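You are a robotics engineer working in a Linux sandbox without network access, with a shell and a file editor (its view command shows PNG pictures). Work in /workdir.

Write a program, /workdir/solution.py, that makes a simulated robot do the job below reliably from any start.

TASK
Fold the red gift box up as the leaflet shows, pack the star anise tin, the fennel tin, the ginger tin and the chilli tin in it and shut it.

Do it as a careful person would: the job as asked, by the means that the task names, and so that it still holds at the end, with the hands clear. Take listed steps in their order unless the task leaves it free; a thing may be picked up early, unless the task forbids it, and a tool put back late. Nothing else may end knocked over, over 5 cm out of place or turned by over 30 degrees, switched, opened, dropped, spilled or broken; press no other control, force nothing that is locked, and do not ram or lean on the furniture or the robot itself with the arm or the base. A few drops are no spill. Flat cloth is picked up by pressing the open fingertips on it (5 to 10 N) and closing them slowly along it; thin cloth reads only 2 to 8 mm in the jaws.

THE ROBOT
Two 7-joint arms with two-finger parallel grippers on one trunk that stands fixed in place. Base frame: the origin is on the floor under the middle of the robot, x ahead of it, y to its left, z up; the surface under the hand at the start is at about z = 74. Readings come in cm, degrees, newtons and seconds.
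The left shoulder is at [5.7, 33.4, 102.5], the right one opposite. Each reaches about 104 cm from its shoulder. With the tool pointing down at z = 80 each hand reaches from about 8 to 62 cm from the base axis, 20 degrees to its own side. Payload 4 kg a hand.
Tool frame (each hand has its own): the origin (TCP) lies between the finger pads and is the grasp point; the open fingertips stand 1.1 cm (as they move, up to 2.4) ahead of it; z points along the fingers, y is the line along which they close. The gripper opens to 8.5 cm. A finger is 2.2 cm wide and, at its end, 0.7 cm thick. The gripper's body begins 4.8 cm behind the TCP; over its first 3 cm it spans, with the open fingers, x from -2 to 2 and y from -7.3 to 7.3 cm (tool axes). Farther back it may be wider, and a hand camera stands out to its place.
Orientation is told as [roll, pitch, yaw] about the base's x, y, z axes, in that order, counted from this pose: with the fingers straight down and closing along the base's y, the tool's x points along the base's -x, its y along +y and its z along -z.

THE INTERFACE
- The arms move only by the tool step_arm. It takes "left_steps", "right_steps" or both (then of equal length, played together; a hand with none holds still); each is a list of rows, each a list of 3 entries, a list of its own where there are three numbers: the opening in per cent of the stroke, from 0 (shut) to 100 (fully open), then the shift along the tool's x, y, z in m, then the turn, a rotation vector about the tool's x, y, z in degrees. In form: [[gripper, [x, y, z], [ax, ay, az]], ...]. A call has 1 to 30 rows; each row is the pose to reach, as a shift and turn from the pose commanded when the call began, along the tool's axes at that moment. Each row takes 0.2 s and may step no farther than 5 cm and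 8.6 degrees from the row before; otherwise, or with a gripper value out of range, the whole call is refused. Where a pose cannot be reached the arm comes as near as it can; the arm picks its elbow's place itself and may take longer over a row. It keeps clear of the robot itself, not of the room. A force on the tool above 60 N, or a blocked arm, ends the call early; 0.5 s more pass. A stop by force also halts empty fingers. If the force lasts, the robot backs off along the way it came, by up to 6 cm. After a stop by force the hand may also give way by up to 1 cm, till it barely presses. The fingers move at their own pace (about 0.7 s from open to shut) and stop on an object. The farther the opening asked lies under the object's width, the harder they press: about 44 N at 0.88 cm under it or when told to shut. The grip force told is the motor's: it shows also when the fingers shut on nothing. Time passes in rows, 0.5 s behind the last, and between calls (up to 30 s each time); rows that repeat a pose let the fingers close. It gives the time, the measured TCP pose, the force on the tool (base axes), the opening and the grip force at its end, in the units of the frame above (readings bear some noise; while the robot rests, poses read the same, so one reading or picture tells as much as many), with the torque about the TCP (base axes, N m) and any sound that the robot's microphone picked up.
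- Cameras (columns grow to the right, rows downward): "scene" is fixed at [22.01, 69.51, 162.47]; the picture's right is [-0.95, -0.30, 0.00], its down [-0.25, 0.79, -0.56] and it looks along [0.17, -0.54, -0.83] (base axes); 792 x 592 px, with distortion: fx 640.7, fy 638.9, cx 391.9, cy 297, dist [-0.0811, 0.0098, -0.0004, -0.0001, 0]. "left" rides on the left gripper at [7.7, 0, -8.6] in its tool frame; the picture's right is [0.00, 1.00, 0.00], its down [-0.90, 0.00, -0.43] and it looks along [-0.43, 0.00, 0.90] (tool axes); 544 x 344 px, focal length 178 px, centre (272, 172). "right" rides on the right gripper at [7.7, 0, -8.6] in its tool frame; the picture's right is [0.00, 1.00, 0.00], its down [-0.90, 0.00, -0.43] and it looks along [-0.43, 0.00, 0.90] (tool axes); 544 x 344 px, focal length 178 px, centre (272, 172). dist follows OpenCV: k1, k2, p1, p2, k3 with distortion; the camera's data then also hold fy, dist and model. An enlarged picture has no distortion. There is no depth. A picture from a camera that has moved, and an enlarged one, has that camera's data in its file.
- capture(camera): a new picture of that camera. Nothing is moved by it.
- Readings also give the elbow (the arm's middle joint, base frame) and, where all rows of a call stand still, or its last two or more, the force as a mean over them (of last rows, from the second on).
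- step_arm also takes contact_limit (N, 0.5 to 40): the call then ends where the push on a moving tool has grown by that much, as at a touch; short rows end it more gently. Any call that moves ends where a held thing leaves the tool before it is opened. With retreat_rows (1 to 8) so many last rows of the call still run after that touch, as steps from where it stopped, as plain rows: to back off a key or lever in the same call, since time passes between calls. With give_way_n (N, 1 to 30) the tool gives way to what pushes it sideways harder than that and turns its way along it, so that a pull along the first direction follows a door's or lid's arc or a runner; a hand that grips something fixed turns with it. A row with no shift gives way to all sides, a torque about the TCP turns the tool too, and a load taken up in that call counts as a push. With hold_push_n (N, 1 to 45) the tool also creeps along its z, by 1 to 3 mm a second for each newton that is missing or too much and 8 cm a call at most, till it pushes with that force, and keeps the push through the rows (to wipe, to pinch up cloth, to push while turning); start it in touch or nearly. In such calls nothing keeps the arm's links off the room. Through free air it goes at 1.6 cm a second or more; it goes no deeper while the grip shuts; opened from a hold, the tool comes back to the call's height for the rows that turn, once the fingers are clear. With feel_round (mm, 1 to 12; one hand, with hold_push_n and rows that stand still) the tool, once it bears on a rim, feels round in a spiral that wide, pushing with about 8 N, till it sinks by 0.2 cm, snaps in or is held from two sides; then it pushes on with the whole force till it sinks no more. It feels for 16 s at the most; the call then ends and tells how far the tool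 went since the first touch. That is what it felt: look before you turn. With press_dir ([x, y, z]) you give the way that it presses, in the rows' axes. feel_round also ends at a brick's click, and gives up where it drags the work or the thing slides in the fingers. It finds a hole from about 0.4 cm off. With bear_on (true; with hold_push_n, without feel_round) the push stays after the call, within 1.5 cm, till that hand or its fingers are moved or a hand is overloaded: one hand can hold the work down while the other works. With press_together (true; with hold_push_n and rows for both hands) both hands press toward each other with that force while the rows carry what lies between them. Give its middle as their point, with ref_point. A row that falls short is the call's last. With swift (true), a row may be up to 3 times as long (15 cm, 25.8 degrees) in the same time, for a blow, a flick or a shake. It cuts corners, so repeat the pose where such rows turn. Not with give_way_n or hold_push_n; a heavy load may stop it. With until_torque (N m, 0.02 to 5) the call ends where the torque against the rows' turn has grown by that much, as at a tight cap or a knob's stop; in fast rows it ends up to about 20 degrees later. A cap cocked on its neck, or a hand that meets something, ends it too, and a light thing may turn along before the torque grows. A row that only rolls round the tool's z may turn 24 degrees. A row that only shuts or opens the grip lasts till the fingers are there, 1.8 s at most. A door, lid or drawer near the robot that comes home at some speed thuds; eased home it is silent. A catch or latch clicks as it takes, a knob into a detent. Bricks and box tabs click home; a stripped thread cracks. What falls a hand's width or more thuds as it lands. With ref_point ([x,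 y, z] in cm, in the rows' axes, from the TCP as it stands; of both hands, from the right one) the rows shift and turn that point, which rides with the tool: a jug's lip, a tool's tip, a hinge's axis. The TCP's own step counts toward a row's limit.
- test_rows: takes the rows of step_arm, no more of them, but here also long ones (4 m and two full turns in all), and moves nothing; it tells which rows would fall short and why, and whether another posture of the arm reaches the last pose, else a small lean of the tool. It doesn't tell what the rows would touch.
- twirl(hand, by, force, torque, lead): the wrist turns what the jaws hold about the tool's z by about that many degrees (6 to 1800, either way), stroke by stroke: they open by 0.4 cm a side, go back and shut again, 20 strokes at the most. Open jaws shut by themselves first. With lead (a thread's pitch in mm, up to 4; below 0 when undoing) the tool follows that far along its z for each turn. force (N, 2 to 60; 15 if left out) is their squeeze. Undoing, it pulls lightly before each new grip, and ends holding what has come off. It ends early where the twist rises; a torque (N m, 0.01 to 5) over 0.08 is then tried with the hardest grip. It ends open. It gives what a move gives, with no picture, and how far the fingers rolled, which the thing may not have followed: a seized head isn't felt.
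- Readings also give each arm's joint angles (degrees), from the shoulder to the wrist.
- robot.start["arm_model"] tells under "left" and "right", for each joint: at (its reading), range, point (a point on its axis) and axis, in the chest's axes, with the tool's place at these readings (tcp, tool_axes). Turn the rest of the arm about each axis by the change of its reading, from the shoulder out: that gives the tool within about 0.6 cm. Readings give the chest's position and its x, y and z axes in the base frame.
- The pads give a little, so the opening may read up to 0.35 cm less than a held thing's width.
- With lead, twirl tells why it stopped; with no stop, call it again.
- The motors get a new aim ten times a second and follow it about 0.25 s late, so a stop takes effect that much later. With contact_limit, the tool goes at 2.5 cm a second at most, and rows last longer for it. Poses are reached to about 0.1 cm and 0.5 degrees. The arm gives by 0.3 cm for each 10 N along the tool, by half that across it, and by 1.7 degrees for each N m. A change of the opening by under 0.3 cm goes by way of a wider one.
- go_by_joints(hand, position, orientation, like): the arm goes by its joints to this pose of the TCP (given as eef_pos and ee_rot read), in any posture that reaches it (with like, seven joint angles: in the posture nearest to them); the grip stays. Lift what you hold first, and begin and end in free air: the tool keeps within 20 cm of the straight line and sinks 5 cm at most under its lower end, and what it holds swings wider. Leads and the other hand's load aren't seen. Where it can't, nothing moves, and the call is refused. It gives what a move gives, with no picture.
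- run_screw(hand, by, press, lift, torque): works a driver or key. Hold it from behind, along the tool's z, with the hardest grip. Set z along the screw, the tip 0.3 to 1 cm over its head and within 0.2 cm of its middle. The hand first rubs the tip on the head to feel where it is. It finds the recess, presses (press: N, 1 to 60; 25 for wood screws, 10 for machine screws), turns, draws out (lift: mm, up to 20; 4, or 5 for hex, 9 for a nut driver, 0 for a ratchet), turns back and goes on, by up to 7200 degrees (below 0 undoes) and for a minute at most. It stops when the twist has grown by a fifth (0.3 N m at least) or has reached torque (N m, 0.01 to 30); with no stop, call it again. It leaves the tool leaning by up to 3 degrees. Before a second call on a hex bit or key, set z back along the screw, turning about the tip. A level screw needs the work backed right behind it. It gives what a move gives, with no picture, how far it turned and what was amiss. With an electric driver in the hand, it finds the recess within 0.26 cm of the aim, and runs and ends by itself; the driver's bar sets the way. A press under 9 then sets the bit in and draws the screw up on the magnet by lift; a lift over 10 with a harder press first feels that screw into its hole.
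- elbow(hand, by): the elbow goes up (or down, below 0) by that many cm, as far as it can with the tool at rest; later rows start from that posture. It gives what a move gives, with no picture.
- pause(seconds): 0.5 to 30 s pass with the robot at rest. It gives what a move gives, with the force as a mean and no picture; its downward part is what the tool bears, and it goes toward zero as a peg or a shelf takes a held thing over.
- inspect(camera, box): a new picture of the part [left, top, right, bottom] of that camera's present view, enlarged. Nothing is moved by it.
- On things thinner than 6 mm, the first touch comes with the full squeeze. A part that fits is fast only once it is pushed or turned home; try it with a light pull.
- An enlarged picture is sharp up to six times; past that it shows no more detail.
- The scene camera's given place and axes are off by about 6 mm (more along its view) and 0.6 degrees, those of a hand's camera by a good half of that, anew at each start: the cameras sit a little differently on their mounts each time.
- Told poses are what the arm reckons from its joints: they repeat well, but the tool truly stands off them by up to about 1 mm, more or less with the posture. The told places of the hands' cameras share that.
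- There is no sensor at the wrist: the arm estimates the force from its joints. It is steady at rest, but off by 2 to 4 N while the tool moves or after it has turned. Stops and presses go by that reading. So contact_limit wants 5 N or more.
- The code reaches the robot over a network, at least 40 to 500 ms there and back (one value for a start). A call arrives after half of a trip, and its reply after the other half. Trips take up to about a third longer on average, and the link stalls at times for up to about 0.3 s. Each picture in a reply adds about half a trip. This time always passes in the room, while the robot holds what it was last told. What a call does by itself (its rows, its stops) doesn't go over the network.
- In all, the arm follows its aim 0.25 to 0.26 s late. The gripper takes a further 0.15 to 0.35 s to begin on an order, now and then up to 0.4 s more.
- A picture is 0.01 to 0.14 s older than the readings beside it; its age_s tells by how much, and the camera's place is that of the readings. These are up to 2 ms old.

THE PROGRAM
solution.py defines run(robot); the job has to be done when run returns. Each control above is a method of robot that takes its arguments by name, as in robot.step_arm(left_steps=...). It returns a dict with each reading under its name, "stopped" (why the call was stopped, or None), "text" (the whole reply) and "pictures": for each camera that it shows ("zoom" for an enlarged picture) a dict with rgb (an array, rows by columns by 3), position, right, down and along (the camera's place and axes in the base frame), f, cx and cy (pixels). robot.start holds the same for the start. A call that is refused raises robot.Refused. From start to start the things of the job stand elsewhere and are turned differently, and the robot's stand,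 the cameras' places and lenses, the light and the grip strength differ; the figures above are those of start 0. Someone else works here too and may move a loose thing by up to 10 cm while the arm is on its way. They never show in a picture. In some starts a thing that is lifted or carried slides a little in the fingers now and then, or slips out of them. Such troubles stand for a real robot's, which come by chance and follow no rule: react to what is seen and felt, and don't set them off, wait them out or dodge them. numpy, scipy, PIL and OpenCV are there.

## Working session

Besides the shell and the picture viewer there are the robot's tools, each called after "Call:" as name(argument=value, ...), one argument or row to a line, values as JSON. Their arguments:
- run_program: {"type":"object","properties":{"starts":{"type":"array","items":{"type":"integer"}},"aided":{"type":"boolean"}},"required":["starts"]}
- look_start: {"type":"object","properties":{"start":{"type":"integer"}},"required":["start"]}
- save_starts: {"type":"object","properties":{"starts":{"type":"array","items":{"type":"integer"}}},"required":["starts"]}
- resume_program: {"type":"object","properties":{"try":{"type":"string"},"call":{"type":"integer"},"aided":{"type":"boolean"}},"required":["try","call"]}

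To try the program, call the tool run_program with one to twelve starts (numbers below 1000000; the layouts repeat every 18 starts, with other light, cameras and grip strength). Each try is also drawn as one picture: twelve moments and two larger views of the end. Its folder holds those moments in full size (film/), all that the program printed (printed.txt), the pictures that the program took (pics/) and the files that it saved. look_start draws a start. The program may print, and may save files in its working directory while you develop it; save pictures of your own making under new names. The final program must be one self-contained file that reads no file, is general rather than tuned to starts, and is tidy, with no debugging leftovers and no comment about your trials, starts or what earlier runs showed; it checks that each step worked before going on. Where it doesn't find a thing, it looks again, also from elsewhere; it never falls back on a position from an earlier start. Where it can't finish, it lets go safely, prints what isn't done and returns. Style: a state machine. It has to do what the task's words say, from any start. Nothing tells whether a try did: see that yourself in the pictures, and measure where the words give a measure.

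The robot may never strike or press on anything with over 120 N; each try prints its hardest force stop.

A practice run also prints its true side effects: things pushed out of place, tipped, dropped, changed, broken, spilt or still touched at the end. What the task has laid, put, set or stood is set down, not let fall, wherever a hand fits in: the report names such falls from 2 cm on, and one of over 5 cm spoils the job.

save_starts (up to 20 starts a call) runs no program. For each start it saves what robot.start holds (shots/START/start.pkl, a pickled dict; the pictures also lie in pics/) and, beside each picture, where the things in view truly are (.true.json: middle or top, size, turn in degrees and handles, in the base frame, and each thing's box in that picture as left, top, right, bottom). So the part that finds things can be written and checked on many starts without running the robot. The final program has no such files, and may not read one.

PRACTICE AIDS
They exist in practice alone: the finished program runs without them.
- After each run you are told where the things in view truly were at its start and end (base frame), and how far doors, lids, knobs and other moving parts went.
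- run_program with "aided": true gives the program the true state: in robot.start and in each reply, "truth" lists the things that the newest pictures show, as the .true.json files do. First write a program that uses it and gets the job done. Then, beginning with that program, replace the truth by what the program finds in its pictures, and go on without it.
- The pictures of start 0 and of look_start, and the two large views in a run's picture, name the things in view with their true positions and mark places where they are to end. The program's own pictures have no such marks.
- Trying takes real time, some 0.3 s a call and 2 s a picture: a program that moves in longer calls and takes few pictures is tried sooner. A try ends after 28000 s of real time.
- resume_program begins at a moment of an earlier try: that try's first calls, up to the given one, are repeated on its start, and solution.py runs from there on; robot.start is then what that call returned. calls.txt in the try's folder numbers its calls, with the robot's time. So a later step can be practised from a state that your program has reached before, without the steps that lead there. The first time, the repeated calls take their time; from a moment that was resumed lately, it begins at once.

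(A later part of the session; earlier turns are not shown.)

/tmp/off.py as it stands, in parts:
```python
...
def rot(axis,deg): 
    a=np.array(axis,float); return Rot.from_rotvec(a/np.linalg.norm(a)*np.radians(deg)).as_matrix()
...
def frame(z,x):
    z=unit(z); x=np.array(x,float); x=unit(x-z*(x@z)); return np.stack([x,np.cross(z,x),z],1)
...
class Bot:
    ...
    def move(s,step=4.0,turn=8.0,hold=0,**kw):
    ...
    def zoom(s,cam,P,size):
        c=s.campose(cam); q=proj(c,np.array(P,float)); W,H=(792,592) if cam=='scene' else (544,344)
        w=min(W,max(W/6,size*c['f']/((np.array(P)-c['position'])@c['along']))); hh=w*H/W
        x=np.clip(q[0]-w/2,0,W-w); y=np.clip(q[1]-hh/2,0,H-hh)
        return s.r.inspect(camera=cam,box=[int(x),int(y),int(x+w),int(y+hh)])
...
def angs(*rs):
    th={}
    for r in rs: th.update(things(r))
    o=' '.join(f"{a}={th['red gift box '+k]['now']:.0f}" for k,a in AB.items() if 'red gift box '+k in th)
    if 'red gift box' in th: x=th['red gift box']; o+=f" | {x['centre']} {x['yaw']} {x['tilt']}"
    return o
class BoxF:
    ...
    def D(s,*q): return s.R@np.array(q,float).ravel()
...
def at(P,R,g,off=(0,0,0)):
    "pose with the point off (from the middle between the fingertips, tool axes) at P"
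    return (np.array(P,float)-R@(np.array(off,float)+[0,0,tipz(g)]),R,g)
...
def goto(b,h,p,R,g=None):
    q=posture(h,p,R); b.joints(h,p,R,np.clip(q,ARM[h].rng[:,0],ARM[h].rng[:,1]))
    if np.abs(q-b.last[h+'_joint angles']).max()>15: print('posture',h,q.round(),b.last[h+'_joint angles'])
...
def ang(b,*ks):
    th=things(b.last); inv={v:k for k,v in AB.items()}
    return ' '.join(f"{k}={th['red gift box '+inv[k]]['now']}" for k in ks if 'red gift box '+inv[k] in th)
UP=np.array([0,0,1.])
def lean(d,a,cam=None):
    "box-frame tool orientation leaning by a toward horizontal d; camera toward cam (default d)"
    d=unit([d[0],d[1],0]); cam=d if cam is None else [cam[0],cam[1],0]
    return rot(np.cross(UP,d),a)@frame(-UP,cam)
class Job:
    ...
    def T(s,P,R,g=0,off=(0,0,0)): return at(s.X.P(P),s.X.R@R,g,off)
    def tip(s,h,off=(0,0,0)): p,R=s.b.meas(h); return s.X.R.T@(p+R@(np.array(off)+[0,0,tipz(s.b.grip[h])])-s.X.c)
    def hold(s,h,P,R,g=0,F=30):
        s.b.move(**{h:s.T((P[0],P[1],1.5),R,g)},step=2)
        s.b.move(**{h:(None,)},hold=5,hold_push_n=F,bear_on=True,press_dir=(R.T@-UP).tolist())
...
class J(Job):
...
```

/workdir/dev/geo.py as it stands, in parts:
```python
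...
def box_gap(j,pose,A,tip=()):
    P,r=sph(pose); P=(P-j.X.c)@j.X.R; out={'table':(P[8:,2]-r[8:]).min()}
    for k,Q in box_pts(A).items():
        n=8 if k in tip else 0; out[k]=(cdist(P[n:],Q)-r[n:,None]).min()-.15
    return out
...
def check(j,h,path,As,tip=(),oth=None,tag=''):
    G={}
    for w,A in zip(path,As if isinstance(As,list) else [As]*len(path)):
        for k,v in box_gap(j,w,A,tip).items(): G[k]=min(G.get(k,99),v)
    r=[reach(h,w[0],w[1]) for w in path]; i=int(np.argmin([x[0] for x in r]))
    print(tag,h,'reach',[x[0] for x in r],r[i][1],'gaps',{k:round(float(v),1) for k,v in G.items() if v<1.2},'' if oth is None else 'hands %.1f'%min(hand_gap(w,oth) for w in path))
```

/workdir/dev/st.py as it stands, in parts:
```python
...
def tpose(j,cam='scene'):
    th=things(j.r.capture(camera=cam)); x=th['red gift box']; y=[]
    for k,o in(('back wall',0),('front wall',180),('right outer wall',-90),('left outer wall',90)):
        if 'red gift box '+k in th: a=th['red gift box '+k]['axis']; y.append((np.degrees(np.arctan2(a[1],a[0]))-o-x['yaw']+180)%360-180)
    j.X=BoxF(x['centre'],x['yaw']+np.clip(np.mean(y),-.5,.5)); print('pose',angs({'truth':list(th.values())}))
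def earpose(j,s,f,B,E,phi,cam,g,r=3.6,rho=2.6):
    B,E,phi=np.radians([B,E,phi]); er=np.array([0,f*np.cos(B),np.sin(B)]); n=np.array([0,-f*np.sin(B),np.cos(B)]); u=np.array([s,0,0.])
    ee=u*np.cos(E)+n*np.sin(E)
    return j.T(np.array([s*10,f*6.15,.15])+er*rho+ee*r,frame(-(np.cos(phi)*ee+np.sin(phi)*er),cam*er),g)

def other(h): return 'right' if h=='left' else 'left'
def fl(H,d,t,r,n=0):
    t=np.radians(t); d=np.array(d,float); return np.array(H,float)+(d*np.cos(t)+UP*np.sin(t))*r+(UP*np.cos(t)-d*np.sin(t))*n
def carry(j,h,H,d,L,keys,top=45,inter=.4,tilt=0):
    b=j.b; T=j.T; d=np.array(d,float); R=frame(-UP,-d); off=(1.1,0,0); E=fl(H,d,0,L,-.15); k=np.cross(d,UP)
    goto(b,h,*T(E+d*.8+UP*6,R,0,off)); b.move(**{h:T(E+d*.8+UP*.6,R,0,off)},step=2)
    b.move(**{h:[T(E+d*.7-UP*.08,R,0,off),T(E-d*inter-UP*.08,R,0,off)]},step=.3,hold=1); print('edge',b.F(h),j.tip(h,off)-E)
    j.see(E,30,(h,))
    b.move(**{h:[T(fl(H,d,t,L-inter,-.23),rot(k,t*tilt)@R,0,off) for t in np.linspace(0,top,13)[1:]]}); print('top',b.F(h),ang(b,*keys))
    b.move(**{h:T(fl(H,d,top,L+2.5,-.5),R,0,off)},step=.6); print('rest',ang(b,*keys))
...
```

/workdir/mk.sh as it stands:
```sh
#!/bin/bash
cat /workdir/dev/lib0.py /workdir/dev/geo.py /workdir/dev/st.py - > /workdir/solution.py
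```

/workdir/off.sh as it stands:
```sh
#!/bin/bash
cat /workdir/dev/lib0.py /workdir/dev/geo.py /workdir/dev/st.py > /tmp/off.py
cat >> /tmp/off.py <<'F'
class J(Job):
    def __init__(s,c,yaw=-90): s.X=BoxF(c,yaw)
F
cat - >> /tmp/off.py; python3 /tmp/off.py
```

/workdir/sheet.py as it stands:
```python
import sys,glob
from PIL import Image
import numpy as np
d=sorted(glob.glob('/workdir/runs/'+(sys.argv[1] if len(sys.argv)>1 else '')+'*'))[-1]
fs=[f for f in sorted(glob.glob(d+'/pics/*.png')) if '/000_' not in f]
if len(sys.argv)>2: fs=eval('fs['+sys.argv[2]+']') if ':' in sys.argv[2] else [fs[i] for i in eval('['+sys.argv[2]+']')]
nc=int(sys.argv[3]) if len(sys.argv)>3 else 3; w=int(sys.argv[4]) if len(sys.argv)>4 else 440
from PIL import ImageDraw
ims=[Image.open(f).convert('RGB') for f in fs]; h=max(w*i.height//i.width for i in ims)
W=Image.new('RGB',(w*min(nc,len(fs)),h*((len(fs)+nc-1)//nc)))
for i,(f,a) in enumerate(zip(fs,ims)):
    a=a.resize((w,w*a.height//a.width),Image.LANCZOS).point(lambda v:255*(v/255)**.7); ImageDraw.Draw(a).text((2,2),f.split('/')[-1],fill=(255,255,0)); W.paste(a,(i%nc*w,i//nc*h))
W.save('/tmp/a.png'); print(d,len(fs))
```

```bash
cd /workdir && python3 - <<'E'
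s=open('/workdir/dev/st.py').read()
a=s.index('def carry(')
s=s[:a]+'''
def cornr(R,d): return (1.1*np.sign(R[:,0]@-np.array(d,float)),0,0)
def carry(j,h,H,d,L,keys,cam,top=45,inter=.4):
    b=j.b; T=j.T; d=np.array(d,float); R=frame(-UP,cam); off=cornr(R,d); E=fl(H,d,0,L,-.15)
    goto(b,h,*T(E+d*.8+UP*8,R,0,off)); b.move(**{h:T(E+d*.8+UP*.6,R,0,off)},step=2)
    b.move(**{h:[T(E+d*.7-UP*.08,R,0,off),T(E-d*inter-UP*.08,R,0,off)]},step=.3,hold=1); print('edge',b.F(h),j.tip(h,off)-E)
    j.r.capture(camera=h)
    b.move(**{h:[T(fl(H,d,t,L-inter,-.23),R,0,off) for t in np.linspace(0,top,13)[1:]]}); print('top',b.F(h),ang(b,*keys))
    b.move(**{h:T(fl(H,d,top,L+2.5,-.5),R,0,off)},step=.6); print('rest',ang(b,*keys))
def hook(j,h,H,d,L,keys,cam,tops,r,ln=20,back=None):
    b=j.b; T=j.T; d=np.array(d,float); R=lean(d,ln,cam); off=cornr(R,d); E=fl(H,d,0,L,-.15); z=UP*(.15+2.2*np.sin(np.radians(ln)))
    b.move(**{h:[T(E+d*1.5+UP*4,R,0,off),T(E+d*.6+z,R,0,off)]},step=1.5)
    W=[T(E-d*.6+z,R,0,off)]; t0=25
    for t1 in tops:
        b.move(**{h:W+[T(fl(H,d,t,r,-.15),R,0,off) for t in np.linspace(t0,t1,2+int((t1-t0)/8))]},step=.7,hold=2); print('hook',t1,b.F(h),ang(b,*keys)); W=[]; t0=t1
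    if back: b.move(**{h:[T(fl(H,d,t,r,-.15),R,0,off) for t in np.linspace(t0,back,2+int((t0-back)/8))]+[T(E+d*2+UP*5,R,0,off),T(E+d*2+UP*10,R,0,off)]},step=1.5); print('rest',ang(b,*keys))
def park(j,h):
    s=1 if h=='left' else -1; p=j.b.cmd[h][0]
    if p[2]<88: j.b.move(**{h:(p-j.b.cmd[h][1][:,2]*5+UP*6,)})
    goto(j.b,h,np.array([38,20+s*36,100.]),frame(-UP,(1,0,0)))
def front_wall(j,top=153):
    b=j.b; T=j.T
    RH=lean((-1,0),45,(0,1)); goto(b,'left',*T((2,3.5,8),RH)); j.hold('left',(2,3.5),RH,0,35)
    a=((2.6,-6.15,.15),(0,-1,0),6.09,['F','lfe','rfe'],(0,-1,0))
    carry(j,'right',*a,top=50,inter=.55); hook(j,'right',(5,-6.15,.15),*a[1:],[90,130,140,147,top],5,back=65)
    park(j,'left')
def wallpose(X,F,u,g,r=3.6):
    F=np.radians(F); er=np.array([0,-np.cos(F),np.sin(F)]); return at(X.P(np.array([u,-6.15,.15])+er*r),X.R@frame(-er,(-1,0,0)),g)
def shift(j,c,yaw,F=82,u=4,h='right'):
    b=j.b; Y=BoxF(c,yaw)
    b.move(**{h:(None,None,50)}); goto(b,h,*wallpose(j.X,F,u,50,10)); b.move(**{h:wallpose(j.X,F,u,50)},step=1.5); b.move(**{h:(None,None,0)}); print('w',b.last[h+'_grip_width'],b.last[h+'_grip_force'])
    b.move(**{h:wallpose(Y,F,u,0,3.75)},step=.8,turn=3); print('w',b.last[h+'_grip_width'],b.last[h+'_grip_force']); b.move(**{h:(None,None,50)}); b.move(**{h:wallpose(Y,F,u,50,12)}); b.move(**{h:(None,None,0)}); j.X=Y
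def back_wall(j,top=153,then=None):
    b=j.b; T=j.T
    RH=lean((1,0),35,(-1,0)); goto(b,'right',*T((6,8.65,10),RH)); j.hold('right',(6,8.65),RH,0,35)
    a=((-10,8.65,.15),(-1,0,0),5.62,['lbe','B'],(1,0,0))
    carry(j,'left',*a,top=50,inter=.3); hook(j,'left',*a,[80],3.8,back=40)
    park(j,'right')
    P=lambda B,E,g,r=2.3,phi=23: earpose(j,-1,1,B,E,phi,1,g,r,2.3)
    b.move(left=P(0,45,45,9)); b.move(left=P(0,45,30),step=1)
    b.move(left=(None,None,0)); print('w',b.last['left_grip_width'],b.last['left_grip_force'])
    E=lambda B: np.interp(B,[0,90,160],[45,0,-35])
    def Q(B): p,R,g=P(B,E(B),0); return p+UP*np.interp(B,[30,90],[0,.15]),R,g
    t0=0; j.r.capture(camera='scene')
    for t1 in(100,135,145,top):
        b.move(left=[Q(B) for B in np.linspace(t0,t1,2+int((t1-t0)/6))[1:]],hold=2); print(t1,b.F('left'),b.last['left_joint angles'],ang(b,'B','lbe','rbe','L','F')); t0=t1
    b.move(left=[Q(B) for B in np.linspace(t1,84,12)[1:]]); print(angs(b.last))
    if then: j.X=BoxF(then,-90); b.move(left=Q(84),step=.8,turn=3)
    b.move(left=(None,None,40)); b.move(left=P(84,0,40,10)); b.move(left=(None,None,0))
def ear(j,h,s,f,W,top=135,r=4.5,rho=2.4,el=28):
    b=j.b; T=j.T; k='lr'[s>0]+'fb'[f>0]+'e'
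    Wr=np.radians(W); er=np.array([0,f*np.cos(Wr),np.sin(Wr)]); n=np.array([0,-f*np.sin(Wr),np.cos(Wr)]); u=np.array([s,0,0.]); H=np.array([s*10,f*6.15,.15])+er*rho
    def P(E,out=0):
        a=np.radians(E); ps=np.radians(np.interp(E,[60,135],[0,15])); d=u*np.cos(ps)+np.array([0,-f,0])*np.sin(ps); R=lean(d,90-el,-d)
        return T(H+(u*np.cos(a)+n*np.sin(a))*r-(n*np.cos(a)-u*np.sin(a))*1.15-R[:,2]*out,R,0,(0,0,-.7))
    Es=np.linspace(-22,top,20); path=[P(E) for E in Es]
    if not hasattr(b,'move'): return path,Es
    b.move(**{h:[P(-22,7),P(-22)]},step=2); j.r.capture(camera=h)
    b.move(**{h:path},hold=1); print(k,b.F(h),ang(b,k,'F','B'))
    b.move(**{h:[P(E) for E in np.linspace(top,70,8)]+[P(70,10)]},step=2); print('rest',ang(b,k,'F','B'))
def holdpose(s): return (-s*3,-.8),lean((-s,0),35,(s,0))
def ears(j,s,F,B):
    b=j.b; T=j.T; h='right' if s>0 else 'left'; o=other(h); P,RH=holdpose(s)
    goto(b,h,*T((s*24,0,12),lean((s,0),62,(-s,0))))
    goto(b,o,*T((P[0]-s*5,P[1],10),RH)); j.hold(o,P,RH,0,25)
    ear(j,h,s,-1,F); ear(j,h,s,1,B)
    b.move(**{o:T((P[0]-s*5,P[1],10),RH)})
'''
open('/workdir/dev/st.py','w').write(s)
E
./off.sh <<'E'
for c in((44,22),(46,28)):
  j=J(c); j.b=None
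  for s in(-1,1):
    h='right' if s>0 else 'left'; P,RH=holdpose(s); H=j.T((*P,.9),RH)
    check(j,other(h),[H],dict(F=85,B=97,lfe=70,rfe=70,lbe=70,rbe=70),tag='hold')
    for f in(-1,1):
        path,Es=ear(j,h,s,f,83); k='lr'[s>0]+'fb'[f>0]+'e'
        check(j,h,path[::3],[{'F':83,'B':88,k:max(0,E)} for E in Es[::3]],oth=H,tag=k)
print([round(box_gap(j,w,{'B':83,'rbe':E})['rbe'],2) for w,E in zip(path,Es)])
E
./mk.sh <<'E'
def run(robot):
    j=Job(robot,(33.52,16.27),-81.83); b=j.b; T=j.T
    b.move(left=(None,None,0),right=(None,None,0))
    front_wall(j); tpose(j)
    shift(j,(36,22),-90); tpose(j)
    back_wall(j,then=(44,22)); tpose(j)
    ears(j,-1,83,83); ears(j,1,83,83); tpose(j)
E
```

```text
hold right reach [49] [ 41.  51.  -0.  96. -75.  26. 116.   0.] gaps {'base': 0.2, 'F': 0.6, 'B': 0.9, 'L': -0.5, 'T': -0.3, 'rw': 0.2} 
lfe left reach [35, 39, 41, 42, 45, 47, 47] [-75.  71. -41. 108.  -4.  56. 135. -40.] gaps {'lfe': -0.4, 'lbe': 1.0, 'lo': 1.2} hands 9.7
lbe left reach [46, 46, 47, 47, 47, 39, 33] [-65.  70. -42. 110. -25.  40. 137. -40.] gaps {'lbe': -0.1, 'lo': 1.2} hands 9.9
hold left reach [26] [-27.  46. -14. 118. -44.  35. 146. -10.] gaps {'base': 0.2, 'F': 0.6, 'B': 0.9, 'L': -0.5, 'T': -0.3, 'lw': 0.2} 
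rfe right reach [15, 17, 20, 23, 28, 35, 41] [   3.   66.  -26.  129. -123.   45. -155.   25.] gaps {'rfe': -0.4, 'rbe': 1.0, 'ro': 1.2} hands 9.7
rbe right reach [44, 42, 38, 35, 31, 27, 26] [   0.   70.  -41.  117. -146.   33. -144.   40.] gaps {'rbe': -0.1, 'ro': 1.2} hands 9.9
hold right reach [61] [ 45.  56.  -0.  84. -61.  28.  98.   0.] gaps {'base': 0.2, 'F': 0.6, 'B': 0.9, 'L': -0.5, 'T': -0.3, 'rw': 0.2} 
lfe left reach [46, 45, 44, 45, 43, 41, 40] [-57.  74. -41.  83.  -4.  75. 132. -40.] gaps {'lfe': -0.4, 'lbe': 1.0, 'lo': 1.2} hands 9.7
lbe left reach [35, 35, 37, 40, 47, 48, 44] [-58.  83. -49.  63.  -1.  80. 120. -50.] gaps {'lbe': -0.1, 'lo': 1.2} hands 9.9
hold left reach [34] [-37.  49. -20. 111. -27.  40. 136. -15.] gaps {'base': 0.2, 'F': 0.6, 'B': 0.9, 'L': -0.5, 'T': -0.3, 'lw': 0.2} 
rfe right reach [22, 24, 27, 30, 36, 42, 46] [  -1.   74.  -45.  121. -138.   28. -140.   45.] gaps {'rfe': -0.4, 'rbe': 1.0, 'ro': 1.2} hands 9.7
rbe right reach [45, 43, 41, 42, 36, 29, 33] [-11.  93. -74. 106. 142.  20. -50.  80.] gaps {'rbe': -0.1, 'ro': 1.2} hands 9.9
[np.float64(-0.57), np.float64(-0.52), np.float64(-0.5), np.float64(-0.36), np.float64(-0.25), np.float64(-0.2), np.float64(-0.13), np.float64(-0.04), np.float64(0.06), np.float64(0.08), np.float64(0.03), np.float64(0.01), np.float64(0.0), np.float64(0.01), np.float64(0.04), np.float64(0.07), np.float64(0.06), np.float64(0.07), np.float64(0.09), np.float64(0.13)]
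```

```bash
cd /workdir && sed -i 's/return (-s\*3,-.8),lean((-s,0),35,(s,0))/return (-s*3,-.5),lean((-s,-.4),35,(s,.4))/' dev/st.py && ./mk.sh <<'E'
def run(robot):
    j=Job(robot,(33.52,16.27),-81.83); b=j.b; T=j.T
    b.move(left=(None,None,0),right=(None,None,0))
    front_wall(j); tpose(j)
    shift(j,(36,22),-90); tpose(j)
    back_wall(j,then=(44,22)); tpose(j)
    ears(j,-1,83,83); ears(j,1,83,83); tpose(j)
E
```

```text
(no output)
```

Call:
run_program(
  starts=[2],
  aided=true,
)

```text
start 2: the program ran to its end; ended at 208 s after 84 calls; force stops 0; side effects: none; picture: runs/017_start2/film.png
truly, at the start (base frame, cm): red gift box middle [33.5, 16.3, 74.1], turned -82.0 degrees; star anise tin middle [32.7, -30.1, 76.0], turned -170.0 degrees; red gift box inside top [33.9, 16.3, 74.3], turned -82.0 degrees; fennel tin middle [38.6, -25.1, 76.0], turned -145.0 degrees; ginger tin middle [27.6, -24.2, 76.0], turned -120.0 degrees; chilli tin middle [33.6, -19.2, 76.0], turned -95.0 degrees; red gift box right lid wing middle [53.3, 7.5, 74.1], turned to 0.0 degrees (shut 90.0, open 0.0); red gift box right back ear middle [44.3, 5.0, 74.1], turned to 0.0 degrees (shut 90.0, open 0.0); red gift box lid middle [51.6, 18.9, 74.1], turned to -0.0 degrees (shut 90.0, open 0.0); red gift box tuck flap middle [60.2, 20.1, 74.1], turned to -0.0 degrees (shut 90.0, open 0.0); red gift box back wall middle [42.6, 17.6, 74.1], turned to -0.0 degrees (shut 90.0, open 0.0); leaflet middle [77.8, 21.2, 87.3], turned -85.0 degrees; red t-shirt middle [63.8, -33.2, 78.8], its own corners (two of the hem, then the upper outer ends) [[73.2, -32.4, 74.7], [62.8, -35.1, 74.6], [71.9, -20.3, 75.6], [70.7, -39.2, 74.5]], the middle of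 its top edge [52.8, -30.0, 74.9], 12% lying open; red gift box right outer wall middle [35.4, 3.0, 74.1], turned to 0.0 degrees (shut 90.0, open 0.0); red gift box right wall top middle [35.9, -0.3, 74.1], turned to 0.0 degrees (shut 90.0, open 0.0); spice tray middle [33.1, -24.6, 74.6], turned -140.0 degrees
truly, at the end (base frame, cm): red gift box middle [48.0, 20.6, 74.1], turned -68.0 degrees; star anise tin middle [32.7, -30.1, 76.0], turned -170.0 degrees; red gift box inside top [48.4, 20.8, 74.3], turned -68.0 degrees; fennel tin middle [38.6, -25.1, 76.0], turned -145.0 degrees; ginger tin middle [27.6, -24.2, 76.0], turned -120.0 degrees; chilli tin middle [33.6, -19.2, 76.0], turned -95.0 degrees; red gift box right inner wall middle [55.6, 2.0, 74.2], turned to 0.1 degrees (shut 90.0, open 0.0); red gift box left back ear middle [48.1, 32.6, 77.7], turned to 67.5 degrees (shut 90.0, open 0.0); red gift box right wall top middle [54.3, 5.1, 74.2], turned to 0.1 degrees (shut 90.0, open 0.0); red gift box left lid wing middle [52.8, 34.9, 85.8], turned to 0.1 degrees (shut 90.0, open 0.0); red gift box left outer wall middle [42.9, 33.0, 74.2], turned to 0.4 degrees (shut 90.0, open 0.0); red gift box right outer wall middle [53.1, 8.2, 74.2], turned to 0.0 degrees (shut 90.0, open 0.0); red gift box right back ear middle [56.5, 12.1, 77.7], turned to 66.2 degrees (shut 90.0, open 0.0); red gift box left wall top middle [41.6, 36.2, 74.2], turned to 0.9 degrees (shut 90.0, open 0.0); red gift box lid middle [57.1, 24.3, 85.7], turned to -0.1 degrees (shut 90.0, open 0.0); red gift box left front ear middle [34.8, 29.0, 74.3], turned to 1.2 degrees (shut 90.0, open 0.0)
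truly, parts that move: red gift box right lid wing turns from 90 (shut) to 0 (open) degrees: 0 at the start, 0 to 0.2 on the way, 0.2 at the end; red gift box right back ear turns from 90 (shut) to 0 (open) degrees: 0 at the start, -12.8 to 128.7 on the way, 66.2 at the end; red gift box lid turns from 90 (shut) to 0 (open) degrees: -0 at the start, -0.1 to -0 on the way, -0.1 at the end; red gift box tuck flap turns from 90 (shut) to 0 (open) degrees: -0 at the start, -0 to -0 on the way, -0 at the end; red gift box back wall turns from 90 (shut) to 0 (open) degrees: -0 at the start, -0 to 144.1 on the way, 72.5 at the end; red gift box right outer wall turns from 90 (shut) to 0 (open) degrees: 0 at the start, -0.1 to 0.1 on the way, 0 at the end; red gift box right wall top turns from 90 (shut) to 0 (open) degrees: 0 at the start, 0 to 0.1 on the way, 0.1 at the end; red gift box front wall turns from 90 (shut) to 0 (open) degrees: 0 at the start, 0 to 1.4 on the way, 1.1 at the end
edge [-8.5 -1.8  4.8] [-0.04  0.02 -0.02]
top [-1.9 -0.6  0.4] F=-0.0 lfe=0.0 rfe=0.0
rest F=-0.0 rfe=0.0
hook 90 [ 0.55 -1.16 -0.33] F=-0.0 rfe=0.0
hook 130 [0.36 1.64 0.18] F=-0.0 rfe=0.0
hook 140 [-0.56  2.76  1.21] F=-0.0 rfe=0.0
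hook 147 [-0.35  1.01  2.19] F=-0.0 rfe=0.0
hook 153 [-0.8  -0.02  1.31] F=-0.0 rfe=0.0
rest F=-0.0 rfe=0.0
pose F=0 B=0 lfe=0 rfe=0 rbe=0 lo=0 lt=-0 ro=0 rt=-0 ri=-0 | [33.5, 16.4, 74.2] -82.0 0
w 0.0 15.8
w 0.0 15.6
pose F=0 B=0 lfe=0 rfe=0 lbe=0 lo=0 lt=-0 li=-0 ro=0 rt=-0 | [33.5, 16.4, 74.2] -82.0 0
edge [ 0.7 14.4  0.8] [-0.17  0.06 -0.01]
top [-2.1 10.3  4.1] lbe=49.1 B=0.0
rest lbe=20.4 B=0.1
hook 80 [ 0.27  4.87 -1.17] lbe=80.1 B=0.1
rest lbe=40.9 B=0.1
w 0.29 14.9
100 [-0.07  2.28  1.85] [-70.2, 72.9, -36.7, 113.9, -20.8, 46.0, 155.9] B=97.5 lbe=-4.6 L=-0.1 F=1.2
135 [-0.13  0.05  1.51] [-81.2, 79.2, -57.2, 121.4, 16.4, 34.1, 153.9] B=132.8 lbe=-22.2 L=-0.1 F=1.3
145 [1.37 0.32 4.3 ] [-82.9, 78.7, -59.6, 125.8, 25.0, 29.1, 154.7] B=140.2 lbe=-26.1 L=-0.1 F=1.4
153 [ 1.71 -0.6   5.51] [-84.1, 77.6, -60.3, 130.3, 33.5, 23.3, 153.6] B=144.1 lbe=-28.4 L=-0.1 F=1.3
F=1 B=84 L=-0 lfe=2 lbe=12 lo=3 lt=1 li=1 lw=0 rw=0 | [32.2, 17.1, 75.4] -90.0 5
pose F=1 B=75 L=-0 T=-0 lfe=1 lbe=-5 lo=1 lt=1 li=1 lw=0 | [48.1, 20.3, 74.2] -69.0 0
lfe [-0.3  4.2  1.3] lfe=1.3 F=1.2 B=74.9
rest F=1.2 B=74.9
lbe [0.5 3.6 0.5] lbe=130.2 F=1.2 B=70.1
rest lbe=67.7 F=1.1 B=69.7
rfe [-1.4 -0.5  1.4] rfe=0.0 F=1.1 B=69.7
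rest rfe=0.0 F=1.1 B=69.7
rbe [-1.4  0.1  3.3] rbe=128.7 F=1.1 B=74.8
rest rbe=66.3 F=1.1 B=72.5
pose L=-0 lfe=1 lbe=68 rbe=66 lo=0 lt=1 ro=0 rt=0 ri=0 lw=0 | [48.0, 20.6, 74.1] -68.0 0
```

```bash
cd /workdir && python3 - <<'E'
s=open('/workdir/dev/st.py').read()
s=s.replace("def carry(j,h,H,d,L,keys,cam,top=45,inter=.4):","def carry(j,h,H,d,L,keys,cam,top=45,inter=.3,N=0):")
s=s.replace("""    j.r.capture(camera=h)
    b.move(**{h:[T(fl(H,d,t,L-inter,-.23),R,0,off) for t in np.linspace(0,top,13)[1:]]}); print('top',b.F(h),ang(b,*keys))
""","""    j.r.capture(camera=h)
    for _ in range(5):
        f=b.F(h)@j.X.D(d)
        if f>N-2: break
        inter+=min(.5,(N-f)*.045); b.move(**{h:T(E-d*inter-UP*.08,R,0,off)},step=.2,hold=2); print(' more',round(inter,2),b.F(h),j.tip(h,off)-E)
    for t0,t1 in((0,12),(12,top)):
        b.move(**{h:[T(fl(H,d,t,L-inter,-.23),R,0,off) for t in np.linspace(t0,t1,2+int((t1-t0)/5))[1:]]}); print('top',b.F(h),ang(b,*keys))
""")
s=s.replace("top=50,inter=.55)","top=50,N=18)").replace("j.hold('left',(2,3.5),RH,0,35)","j.hold('left',(2,3.5),RH,0,42)")
open('/workdir/dev/st.py','w').write(s)
E
./mk.sh <<'E'
def run(robot):
    j=Job(robot,(33.52,16.27),-81.83); b=j.b; T=j.T
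    b.move(left=(None,None,0),right=(None,None,0)); print(b.last['left_grip_force'],b.last['right_grip_force'])
    front_wall(j); tpose(j)
    shift(j,(36,22),-90); tpose(j)
E
```

```text
(no output)
```

Call:
run_program(
  starts=[2],
  aided=true,
)

```text
start 2: the program ran to its end; ended at 70 s after 33 calls; force stops 0; side effects: none; picture: runs/018_start2/film.png
truly, at the start (base frame, cm): red gift box middle [33.5, 16.3, 74.1], turned -82.0 degrees; star anise tin middle [32.7, -30.1, 76.0], turned -170.0 degrees; red gift box inside top [33.9, 16.3, 74.3], turned -82.0 degrees; fennel tin middle [38.6, -25.1, 76.0], turned -145.0 degrees; ginger tin middle [27.6, -24.2, 76.0], turned -120.0 degrees; chilli tin middle [33.6, -19.2, 76.0], turned -95.0 degrees; red gift box right lid wing middle [53.3, 7.5, 74.1], turned to 0.0 degrees (shut 90.0, open 0.0); red gift box right back ear middle [44.3, 5.0, 74.1], turned to 0.0 degrees (shut 90.0, open 0.0); red gift box lid middle [51.6, 18.9, 74.1], turned to -0.0 degrees (shut 90.0, open 0.0); red gift box tuck flap middle [60.2, 20.1, 74.1], turned to -0.0 degrees (shut 90.0, open 0.0); red gift box back wall middle [42.6, 17.6, 74.1], turned to -0.0 degrees (shut 90.0, open 0.0); leaflet middle [77.8, 21.2, 87.3], turned -85.0 degrees; red t-shirt middle [63.8, -33.2, 78.8], its own corners (two of the hem, then the upper outer ends) [[73.2, -32.4, 74.7], [62.8, -35.1, 74.6], [71.9, -20.3, 75.6], [70.7, -39.2, 74.5]], the middle of its top edge [52.8, -30.0, 74.9], 12% lying open; red gift box right outer wall middle [35.4, 3.0, 74.1], turned to 0.0 degrees (shut 90.0, open 0.0); red gift box right wall top middle [35.9, -0.3, 74.1], turned to 0.0 degrees (shut 90.0, open 0.0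); spice tray middle [33.1, -24.6, 74.6], turned -140.0 degrees
truly, at the end (base frame, cm): red gift box middle [35.9, 22.0, 74.2], turned -90.0 degrees; star anise tin middle [32.7, -30.1, 76.0], turned -170.0 degrees; red gift box inside top [36.3, 22.0, 74.3], turned -90.0 degrees; fennel tin middle [38.6, -25.1, 76.0], turned -145.0 degrees; ginger tin middle [27.6, -24.2, 76.0], turned -120.0 degrees; chilli tin middle [33.6, -19.2, 76.0], turned -95.0 degrees; red gift box front wall middle [29.2, 22.0, 77.1], turned to 80.8 degrees (shut 90.0, open 0.0); red gift box right front ear middle [28.9, 9.3, 77.0], turned to -8.7 degrees (shut 90.0, open 0.0); red gift box right outer wall middle [35.9, 8.6, 74.2], turned to 0.1 degrees (shut 90.0, open 0.0); red gift box left front ear middle [28.8, 34.7, 77.0], turned to -8.7 degrees (shut 90.0, open 0.0); red gift box right wall top middle [35.9, 5.2, 74.2], turned to -0.0 degrees (shut 90.0, open 0.0); red gift box back wall middle [45.1, 22.0, 74.1], turned to -0.0 degrees (shut 90.0, open 0.0); red gift box right inner wall middle [35.9, 1.9, 74.2], turned to -0.0 degrees (shut 90.0, open 0.0); red gift box left outer wall middle [35.8, 35.4, 74.2], turned to 0.1 degrees (shut 90.0, open 0.0); red gift box right back ear middle [45.0, 9.3, 74.2], turned to 0.0 degrees (shut 90.0, open 0.0); red gift box left wall top middle [35.8, 38.8, 74.2], turned to -0.0 degrees (shut 90.0, open 0.0)
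truly, parts that move: red gift box right lid wing turns from 90 (shut) to 0 (open) degrees: 0 at the start, 0 to 0 on the way, 0 at the end; red gift box right back ear turns from 90 (shut) to 0 (open) degrees: 0 at the start, 0 to 0 on the way, 0 at the end; red gift box lid turns from 90 (shut) to 0 (open) degrees: -0 at the start, -0 to -0 on the way, -0 at the end; red gift box tuck flap turns from 90 (shut) to 0 (open) degrees: -0 at the start, -0 to -0 on the way, -0 at the end; red gift box back wall turns from 90 (shut) to 0 (open) degrees: -0 at the start, -0 to 0.6 on the way, -0 at the end; red gift box right outer wall turns from 90 (shut) to 0 (open) degrees: 0 at the start, 0 to 0.1 on the way, 0.1 at the end; red gift box right wall top turns from 90 (shut) to 0 (open) degrees: 0 at the start, 0 to 0 on the way, -0 at the end; red gift box front wall turns from 90 (shut) to 0 (open) degrees: 0 at the start, 0 to 145.5 on the way, 80.8 at the end
16.1 16.0
edge [-6.1 -0.7  4. ] [-0.11  0.02 -0.01]
 more 0.8 [-11.93  -2.78   5.14] [-0.11  0.03 -0.01]
 more 1.06 [-15.08  -3.39   6.44] [-0.1   0.04 -0.01]
 more 1.18 [-17.15  -3.3    6.03] [-0.11  0.04 -0.01]
top [-14.8  -2.3   0.6] F=6.9 lfe=0.0 rfe=0.0
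top [-16.   -5.    8.1] F=41.8 lfe=0.0 rfe=0.0
rest F=16.4 rfe=0.0
hook 90 [-3.89  0.3   2.73] F=86.2 lfe=0.0 rfe=0.0
hook 130 [-2.58 -0.41  3.67] F=127.3 lfe=0.0 rfe=0.0
hook 140 [-4.24 -3.55  7.3 ] F=135.7 lfe=-2.3 rfe=-2.3
hook 147 [-5.72 -4.6   8.68] F=140.8 lfe=-12.0 rfe=-12.0
hook 153 [-8.   -5.29 12.09] F=145.5 lfe=-23.7 rfe=-23.7
rest F=80.8 lfe=-8.7 rfe=-8.7
pose F=81 B=0 lfe=-9 rfe=-9 rbe=0 lo=0 lt=-0 ro=0 rt=-0 ri=-0 | [33.5, 16.4, 74.2] -82.0 0
w 0.29 15.6
w 0.29 15.6
pose F=81 B=-0 lfe=-9 rfe=-9 rbe=0 lo=0 lt=-0 ro=0 rt=-0 ri=-0 | [35.9, 22.0, 74.2] -90.0 0
```

```bash
cd /workdir
python3 - <<'E'
s=open('/workdir/dev/st.py').read()
s=s.replace("for t1 in(100,135,145,top):","for t1 in(100,top):").replace("np.linspace(t1,84,12)","np.linspace(t1,74,12)").replace("P(84,0,40,10)","P(74,E(74),40,10)")
s+='''
def side_paths(j,s,v0=-.8):
    T=j.T; d=np.array([s,0,0.]); cam=(-1,0,0); O=np.array([s*10.32,v0,.15]); R=lean(d,25,cam); off=cornr(R,d)
    up=[T(fl(O,d,t,np.interp(t,[8,40],[11.4,10.6]),-.15),R,0,off) for t in np.linspace(8,93,16)]
    return up
def over(j,s,a,r,ln,W,roll=90,v0=-.8):
    d=np.array([s,0,0.]); C=np.array([s*10,v0,6.3]); R=rot(np.cross(UP,d),ln)@rot(UP,roll)@frame(-UP,(-1,0,0)); t=R.T@-d; c,n=np.cos(np.radians(roll)),np.sin(np.radians(roll))
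    sy=np.sign(t[1]); side=np.interp(a,[160,200],[.75,0])
    off=np.array([t[0],t[1],0])/np.hypot(t[0],t[1])*(1.1*c+(W/2+side)*n)
    return j.T(fl(C,d,a,r,-np.interp(a,[90,180,270],[.47,.62,.5])),R,W/.085,off)
def side_wall(j,s):
    b=j.b; T=j.T; h='right' if s>0 else 'left'; o=other(h); P,RH=holdpose(s); n=h[0]; keys=[n+'o',n+'t',n+'i',n+'fe',n+'be','F','B',n+'w']; d=np.array([s,0,0.]); v0=-.8
    def rep(t,pic=True):
        if pic: b.zoom('scene',j.X.P(s*9,0,5),30)
        print(t,b.F(h),b.last[h+'_grip_width'],ang(b,*keys))
    goto(b,o,*T((P[0]-s*5,P[1],10),RH)); j.hold(o,P,RH,0,35)
    H=(s*16.8,v0,.15); carry(j,h,H,d,6.2,keys,(-1,0,0),top=60,N=13)
    R=lean(d,25,(-1,0,0)); off=cornr(R,d); E=fl(H,d,0,6.2,-.15); R1=lean(d,10,(-1,0,0))
    b.move(**{h:[T(E+d*1.5+UP*4,R1,0,off),T(E+d*.6+UP*.5,R1,0,off)]},step=1.5)
    up=side_paths(j,s)
    b.move(**{h:[T(E-d*.3+UP*.5,R1,0,off)]+up[:4]},step=.7); rep('up25')
    b.move(**{h:up[4:10]},step=1); rep('up60'); b.move(**{h:up[10:]},step=1); rep('up93')
    b.move(**{h:[over(j,s,a,4.3,np.interp(a,[95,150,180],[25,5,-8]),0,np.interp(a,[95,130],[0,90])) for a in np.linspace(95,180,18)]}); rep('180')
    b.move(**{h:[over(j,s,180,4.3,-8,W) for W in np.linspace(0,5.6,16)]},hold=2); rep('open')
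    b.move(**{h:over(j,s,185,4.3,12,5.6)},turn=3); rep('straddle')
    for a0,a1 in((185,225),(225,250),(250,268)):
        b.move(**{h:[over(j,s,a,4.3,np.interp(a,[200,250],[12,0]),np.interp(a,[185,215],[1.25,.65])+4.3*np.cos(np.radians(a-180))+.55*np.sin(np.radians(a-180))) for a in np.linspace(a0,a1,10)]},hold=2); rep(a1)
    b.move(**{h:(None,None,0)}); rep('shut')
    b.move(**{h:(None,None,35)}); b.move(**{h:(b.cmd[h][0]+UP*9,)}); rep('free'); b.move(**{h:(None,None,0)})
    b.move(**{o:T((P[0]-s*5,P[1],10),RH)})
'''
open('/workdir/dev/st.py','w').write(s)
E
./mk.sh <<'E'
def run(robot):
    j=Job(robot,(33.52,16.27),-81.83); b=j.b; T=j.T
    tpose(j)
    back_wall(j,145); park(j,'left'); tpose(j)
    shift(j,(44,22),-90); park(j,'right'); tpose(j)
    ears(j,1,81,74); ears(j,-1,81,74); tpose(j)
    side_wall(j,-1)
E
```

```text
(no output)
```

Call:
resume_program(
  try="018_start2",
  call=33,
  aided=true,
)

```text
start 2: the program ran to its end; ended at 354 s after 102 calls; force stops 0; side effects: none; picture: runs/019_start2/film.png
truly, at the start (base frame, cm): red gift box middle [33.5, 16.3, 74.1], turned -82.0 degrees; star anise tin middle [32.7, -30.1, 76.0], turned -170.0 degrees; red gift box inside top [33.9, 16.3, 74.3], turned -82.0 degrees; fennel tin middle [38.6, -25.1, 76.0], turned -145.0 degrees; ginger tin middle [27.6, -24.2, 76.0], turned -120.0 degrees; chilli tin middle [33.6, -19.2, 76.0], turned -95.0 degrees; red gift box right lid wing middle [53.3, 7.5, 74.1], turned to 0.0 degrees (shut 90.0, open 0.0); red gift box right back ear middle [44.3, 5.0, 74.1], turned to 0.0 degrees (shut 90.0, open 0.0); red gift box lid middle [51.6, 18.9, 74.1], turned to -0.0 degrees (shut 90.0, open 0.0); red gift box tuck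 flap middle [60.2, 20.1, 74.1], turned to -0.0 degrees (shut 90.0, open 0.0); red gift box back wall middle [42.6, 17.6, 74.1], turned to -0.0 degrees (shut 90.0, open 0.0); leaflet middle [77.8, 21.2, 87.3], turned -85.0 degrees; red t-shirt middle [63.8, -33.2, 78.8], its own corners (two of the hem, then the upper outer ends) [[73.2, -32.4, 74.7], [62.8, -35.1, 74.6], [71.9, -20.3, 75.6], [70.7, -39.2, 74.5]], the middle of its top edge [52.8, -30.0, 74.9], 12% lying open; red gift box right outer wall middle [35.4, 3.0, 74.1], turned to 0.0 degrees (shut 90.0, open 0.0); red gift box right wall top middle [35.9, -0.3, 74.1], turned to 0.0 degrees (shut 90.0, open 0.0); spice tray middle [33.1, -24.6, 74.6], turned -140.0 degrees
truly, at the end (base frame, cm): red gift box middle [44.1, 21.4, 74.1], turned -94.0 degrees; star anise tin middle [32.7, -30.1, 76.0], turned -170.0 degrees; red gift box inside top [44.5, 21.4, 74.3], turned -94.0 degrees; fennel tin middle [38.6, -25.1, 76.0], turned -145.0 degrees; ginger tin middle [27.6, -24.2, 76.0], turned -120.0 degrees; chilli tin middle [33.6, -19.2, 76.0], turned -95.0 degrees; red gift box left inner wall middle [45.0, 34.6, 82.4], turned to 51.0 degrees (shut 90.0, open 0.0); red gift box right front ear middle [38.6, 10.8, 77.8], turned to 68.5 degrees (shut 90.0, open 0.0); red gift box right back ear middle [48.8, 10.0, 77.9], turned to 67.4 degrees (shut 90.0, open 0.0); red gift box left wall top middle [45.0, 35.5, 79.4], turned to 7.2 degrees (shut 90.0, open 0.0); red gift box left front ear middle [40.1, 32.3, 77.8], turned to 78.0 degrees (shut 90.0, open 0.0); red gift box right outer wall middle [43.2, 8.0, 74.2], turned to 0.1 degrees (shut 90.0, open 0.0); red gift box left outer wall middle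 [44.9, 33.5, 76.6], turned to 53.4 degrees (shut 90.0, open 0.0); red gift box left back ear middle [50.3, 32.1, 77.9], turned to 67.3 degrees (shut 90.0, open 0.0); red gift box right wall top middle [43.0, 4.7, 74.2], turned to -0.0 degrees (shut 90.0, open 0.0); red gift box front wall middle [36.9, 21.9, 77.0], turned to 69.4 degrees (shut 90.0, open 0.0)
truly, parts that move: red gift box right lid wing turns from 90 (shut) to 0 (open) degrees: 0 at the start, 0 to 0.2 on the way, 0.2 at the end; red gift box right back ear turns from 90 (shut) to 0 (open) degrees: 0 at the start, -0.9 to 131.6 on the way, 67.4 at the end; red gift box lid turns from 90 (shut) to 0 (open) degrees: -0 at the start, -0.1 to 0.1 on the way, -0.1 at the end; red gift box tuck flap turns from 90 (shut) to 0 (open) degrees: -0 at the start, -0 to -0 on the way, -0 at the end; red gift box back wall turns from 90 (shut) to 0 (open) degrees: -0 at the start, -0 to 140.3 on the way, 60 at the end; red gift box right outer wall turns from 90 (shut) to 0 (open) degrees: 0 at the start, 0 to 0.6 on the way, 0.1 at the end; red gift box right wall top turns from 90 (shut) to 0 (open) degrees: 0 at the start, 0 to 0.1 on the way, -0 at the end; red gift box front wall turns from 90 (shut) to 0 (open) degrees: 0 at the start, 0 to 145.5 on the way, 69.4 at the end
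pose F=81 B=-0 lfe=-9 rfe=-9 rbe=0 lo=0 lt=-0 ro=0 rt=-0 ri=-0 | [35.9, 22.0, 74.2] -90.0 0
edge [-0.6 13.5  0.2] [-0.24  0.01 -0.  ]
top [ 0.3 11.7 -2.1] lbe=10.9 B=0.1
top [0.9 8.9 1.9] lbe=50.9 B=0.1
rest lbe=21.6 B=0.1
hook 80 [ 0.99  5.01 -2.19] lbe=81.3 B=0.1
rest lbe=40.6 B=0.1
w 0.29 15.1
100 [-0.03  2.35  2.34] [-60.1, 71.7, -29.9, 94.7, -20.9, 66.5, 155.4] B=98.4 lbe=-5.7 L=-0.1 F=80.4
145 [ 0.44 -0.56  5.04] [-78.5, 80.3, -62.6, 107.6, 20.6, 49.4, 162.4] B=140.3 lbe=-25.9 L=-0.1 F=80.3
F=80 B=74 L=-0 T=-0 lfe=-9 lbe=2 lo=1 lt=0 li=-0 lw=0 | [37.2, 21.4, 74.2] -83.0 1
pose lfe=-9 lbe=2 lo=0 lt=0 li=-0 rt=0 ri=0 lw=0 rw=0 | [37.1, 21.4, 74.1] -83.0 0
w 0.29 15.8
w 0.29 15.8
pose lfe=-9 rfe=-9 lbe=2 lo=0 lt=0 li=-0 rt=0 ri=-0 lw=0 | [43.9, 22.0, 74.1] -90.0 0
rfe [0.  0.6 2.4] rfe=134.0 F=76.4 B=64.6
rest rfe=69.2 F=75.2 B=64.6
rbe [-1.6  0.5  3.6] rbe=131.6 F=73.4 B=66.9
rest rbe=68.1 F=72.9 B=64.5
lfe [0.3 2.4 0.9] lfe=149.7 F=73.8 B=63.8
rest lfe=78.0 F=73.3 B=63.8
lbe [-0.4  4.8  1. ] lbe=120.8 F=73.2 B=57.1
rest lbe=61.6 F=72.7 B=56.2
pose F=73 rfe=69 lbe=62 rbe=68 lo=0 lt=-0 li=-0 ro=0 rt=-0 rw=0 | [44.0, 21.6, 74.1] -94.0 0
edge [ 0.9 11.4 -1.1] [-0.09  0.01 -0.02]
top [ 2.5 10.  -2.4] lo=2.7 lt=3.3 li=3.0 lfe=78.0 F=72.7 B=56.2
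top [ 2.1  6.2 -1.5] lo=0.1 lt=19.6 li=42.8 lfe=78.0 lbe=61.6 F=72.7 B=56.2
rest lo=0.2 lt=4.6 li=16.8 lfe=78.0 F=72.7 B=56.2
up25 [ 1.7  5.  -4.2] 0.0 lo=11.5 lt=11.6 li=27.0 lfe=78.0 F=72.7 B=56.2
up60 [ 0.5  5.9 -3.6] 0.0 lo=39.7 lt=15.0 li=32.8 lfe=78.0 lbe=61.5 F=72.7 B=56.2
up93 [ 0.2  5.8 -1.5] 0.0 lo=73.9 lt=14.5 li=32.4 lfe=83.7 lbe=79.7 F=72.7 B=56.2
180 [-0.1  3.5  9.1] 0.0 lo=96.2 lt=13.7 li=63.8 lfe=109.9 lbe=102.0 F=72.4 B=58.3
open [ 0.68 -2.33  2.56] 5.67 lo=95.8 lt=16.7 li=66.0 lfe=106.6 lbe=102.4 F=70.2 B=59.5
straddle [0.1 0.8 4.8] 5.77 lo=96.3 lt=15.4 li=71.3 lfe=107.6 lbe=103.1 F=69.8 B=60.2
225 [ 0.61 -1.45  7.51] 6.89 lo=80.8 lt=9.9 li=90.5 lfe=85.8 lbe=84.6 F=69.4 B=60.9
250 [-0.51 -1.83  4.99] 7.2 lo=80.4 lt=11.9 li=88.7 lfe=85.6 lbe=84.3 F=69.4 B=61.2
268 [ 0.95 -3.01  4.43] 7.28 lo=76.2 lt=12.7 li=88.7 lfe=83.8 lbe=82.2 F=69.4 B=61.7
shut [ 0.81 -2.82  4.63] 7.28 lo=76.2 lt=12.7 li=88.8 lfe=83.8 lbe=82.2 F=69.4 B=61.7
free [-0.5 -0.3 -1.4] 2.96 lo=60.7 lt=7.1 li=49.6 lfe=78.0 lbe=72.8 F=69.4 B=60.9
```

```bash
cd /workdir && python3 sheet.py 019 -9,-8,-7,-6,-5,-2 3 440; grep -n "capture" runs/019*/calls.txt | tr '\n' ' '
```

```text
/workdir/runs/019_start2 6
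8:8 20.9 s capture 24:24 54.6 s capture 33:33 70.2 s capture 34:34 70.5 s capture 41:41 86.9 s capture 53:53 117.8 s capture 62:62 137.3 s capture 72:72 155.2 s capture 78:78 178.8 s capture 82:82 189.8 s capture 91:91 214.6 s capture 95:95 225.6 s capture 99:99 235.3 s capture 106:106 255.8 s capture 
```

View /tmp/a.png

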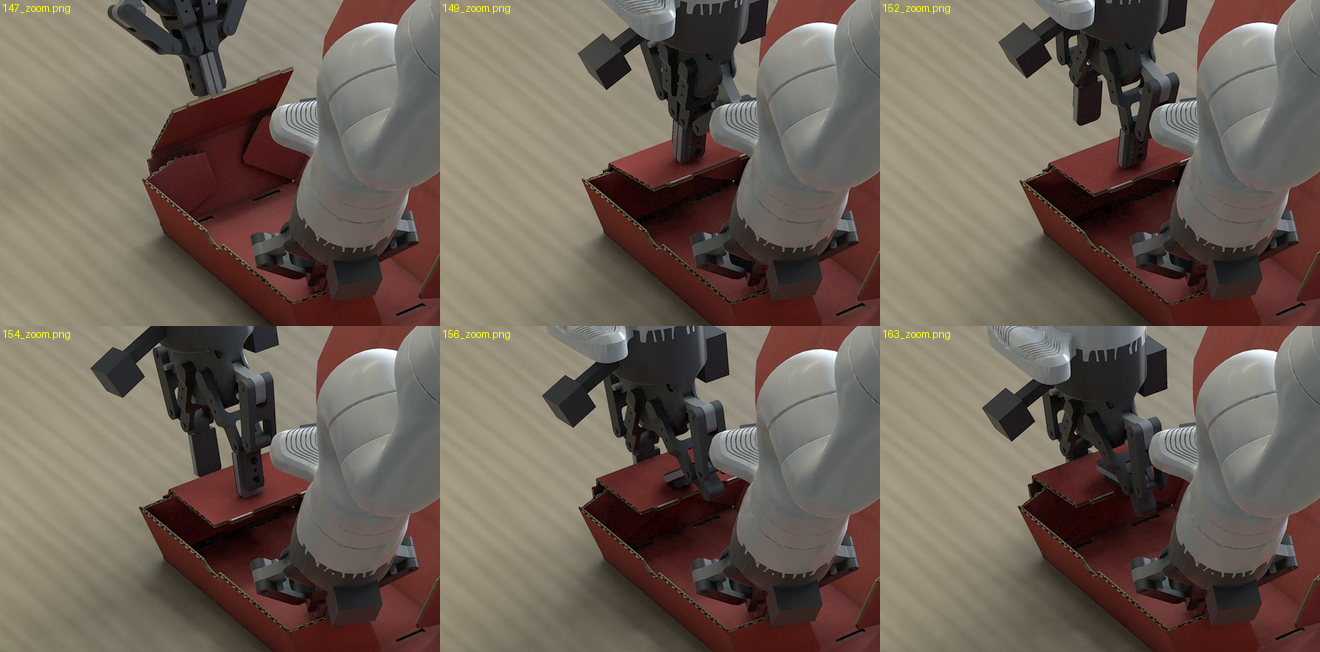

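```bash
cd /workdir
./mk.sh <<'E'
def run(robot):
    j=Job(robot,(33.52,16.27),-81.83); b=j.b; T=j.T
    tpose(j)
    RH=lean((-1,0),45,(0,1)); goto(b,'left',*T((-4,3.5,8),RH)); j.hold('left',(-4,3.5),RH,0,30)
    H=(3,-6.15,.15); d=np.array([0,-1.,0]); R=lean(d,20,(0,-1,0)); off=cornr(R,d); h='right'; K=['F','lfe','rfe','lo','ro']
    P=lambda t: T(fl(H,d,t,5,-.15),R,0,off)
    R2=lean(d,10,(0,-1,0)); Q=lambda t,r=5: T(fl(H,d,t,r,.15),R2,0,cornr(R2,-d))
    goto(b,h,*T(fl(H,d,60,10),R,0,off)); j.r.capture(camera='left')
    for top in(165,178,190):
        b.move(right=[T(fl(H,d,55,9),R,0,off)]+[P(t) for t in np.linspace(55,top,24)],hold=2); print(top,b.F(h),ang(b,*K),b.last['text'].split('\n')[-1][:60]); b.zoom('left',j.X.P(0,-4,1),40)
        b.move(right=[P(t) for t in np.linspace(top,60,24)]); print(' rest',ang(b,*K))
        b.last=robot.pause(seconds=20); print(' later',ang(b,'F'))
        b.move(right=[Q(70,9),Q(125,9),Q(125)])
        for t in(85,75,65):
            b.move(right=[Q(x) for x in np.linspace(110,t,8)],hold=1); a=ang(b,'F'); b.move(right=[Q(x) for x in np.linspace(t,110,8)]); print(' pushed',a,'->',ang(b,'F'))
        b.move(right=[Q(110,9),Q(70,9)])
        b.move(right=[T(fl(H,d,55,9),R,0,off),P(55)])
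        for t in(95,110,130):
            b.move(right=[P(x) for x in np.linspace(60,t,12)],hold=1); a=ang(b,'F'); b.move(right=[P(x) for x in np.linspace(t,60,12)]); print(' in',a,'->',ang(b,'F'))
E
```

```text
(no output)
```

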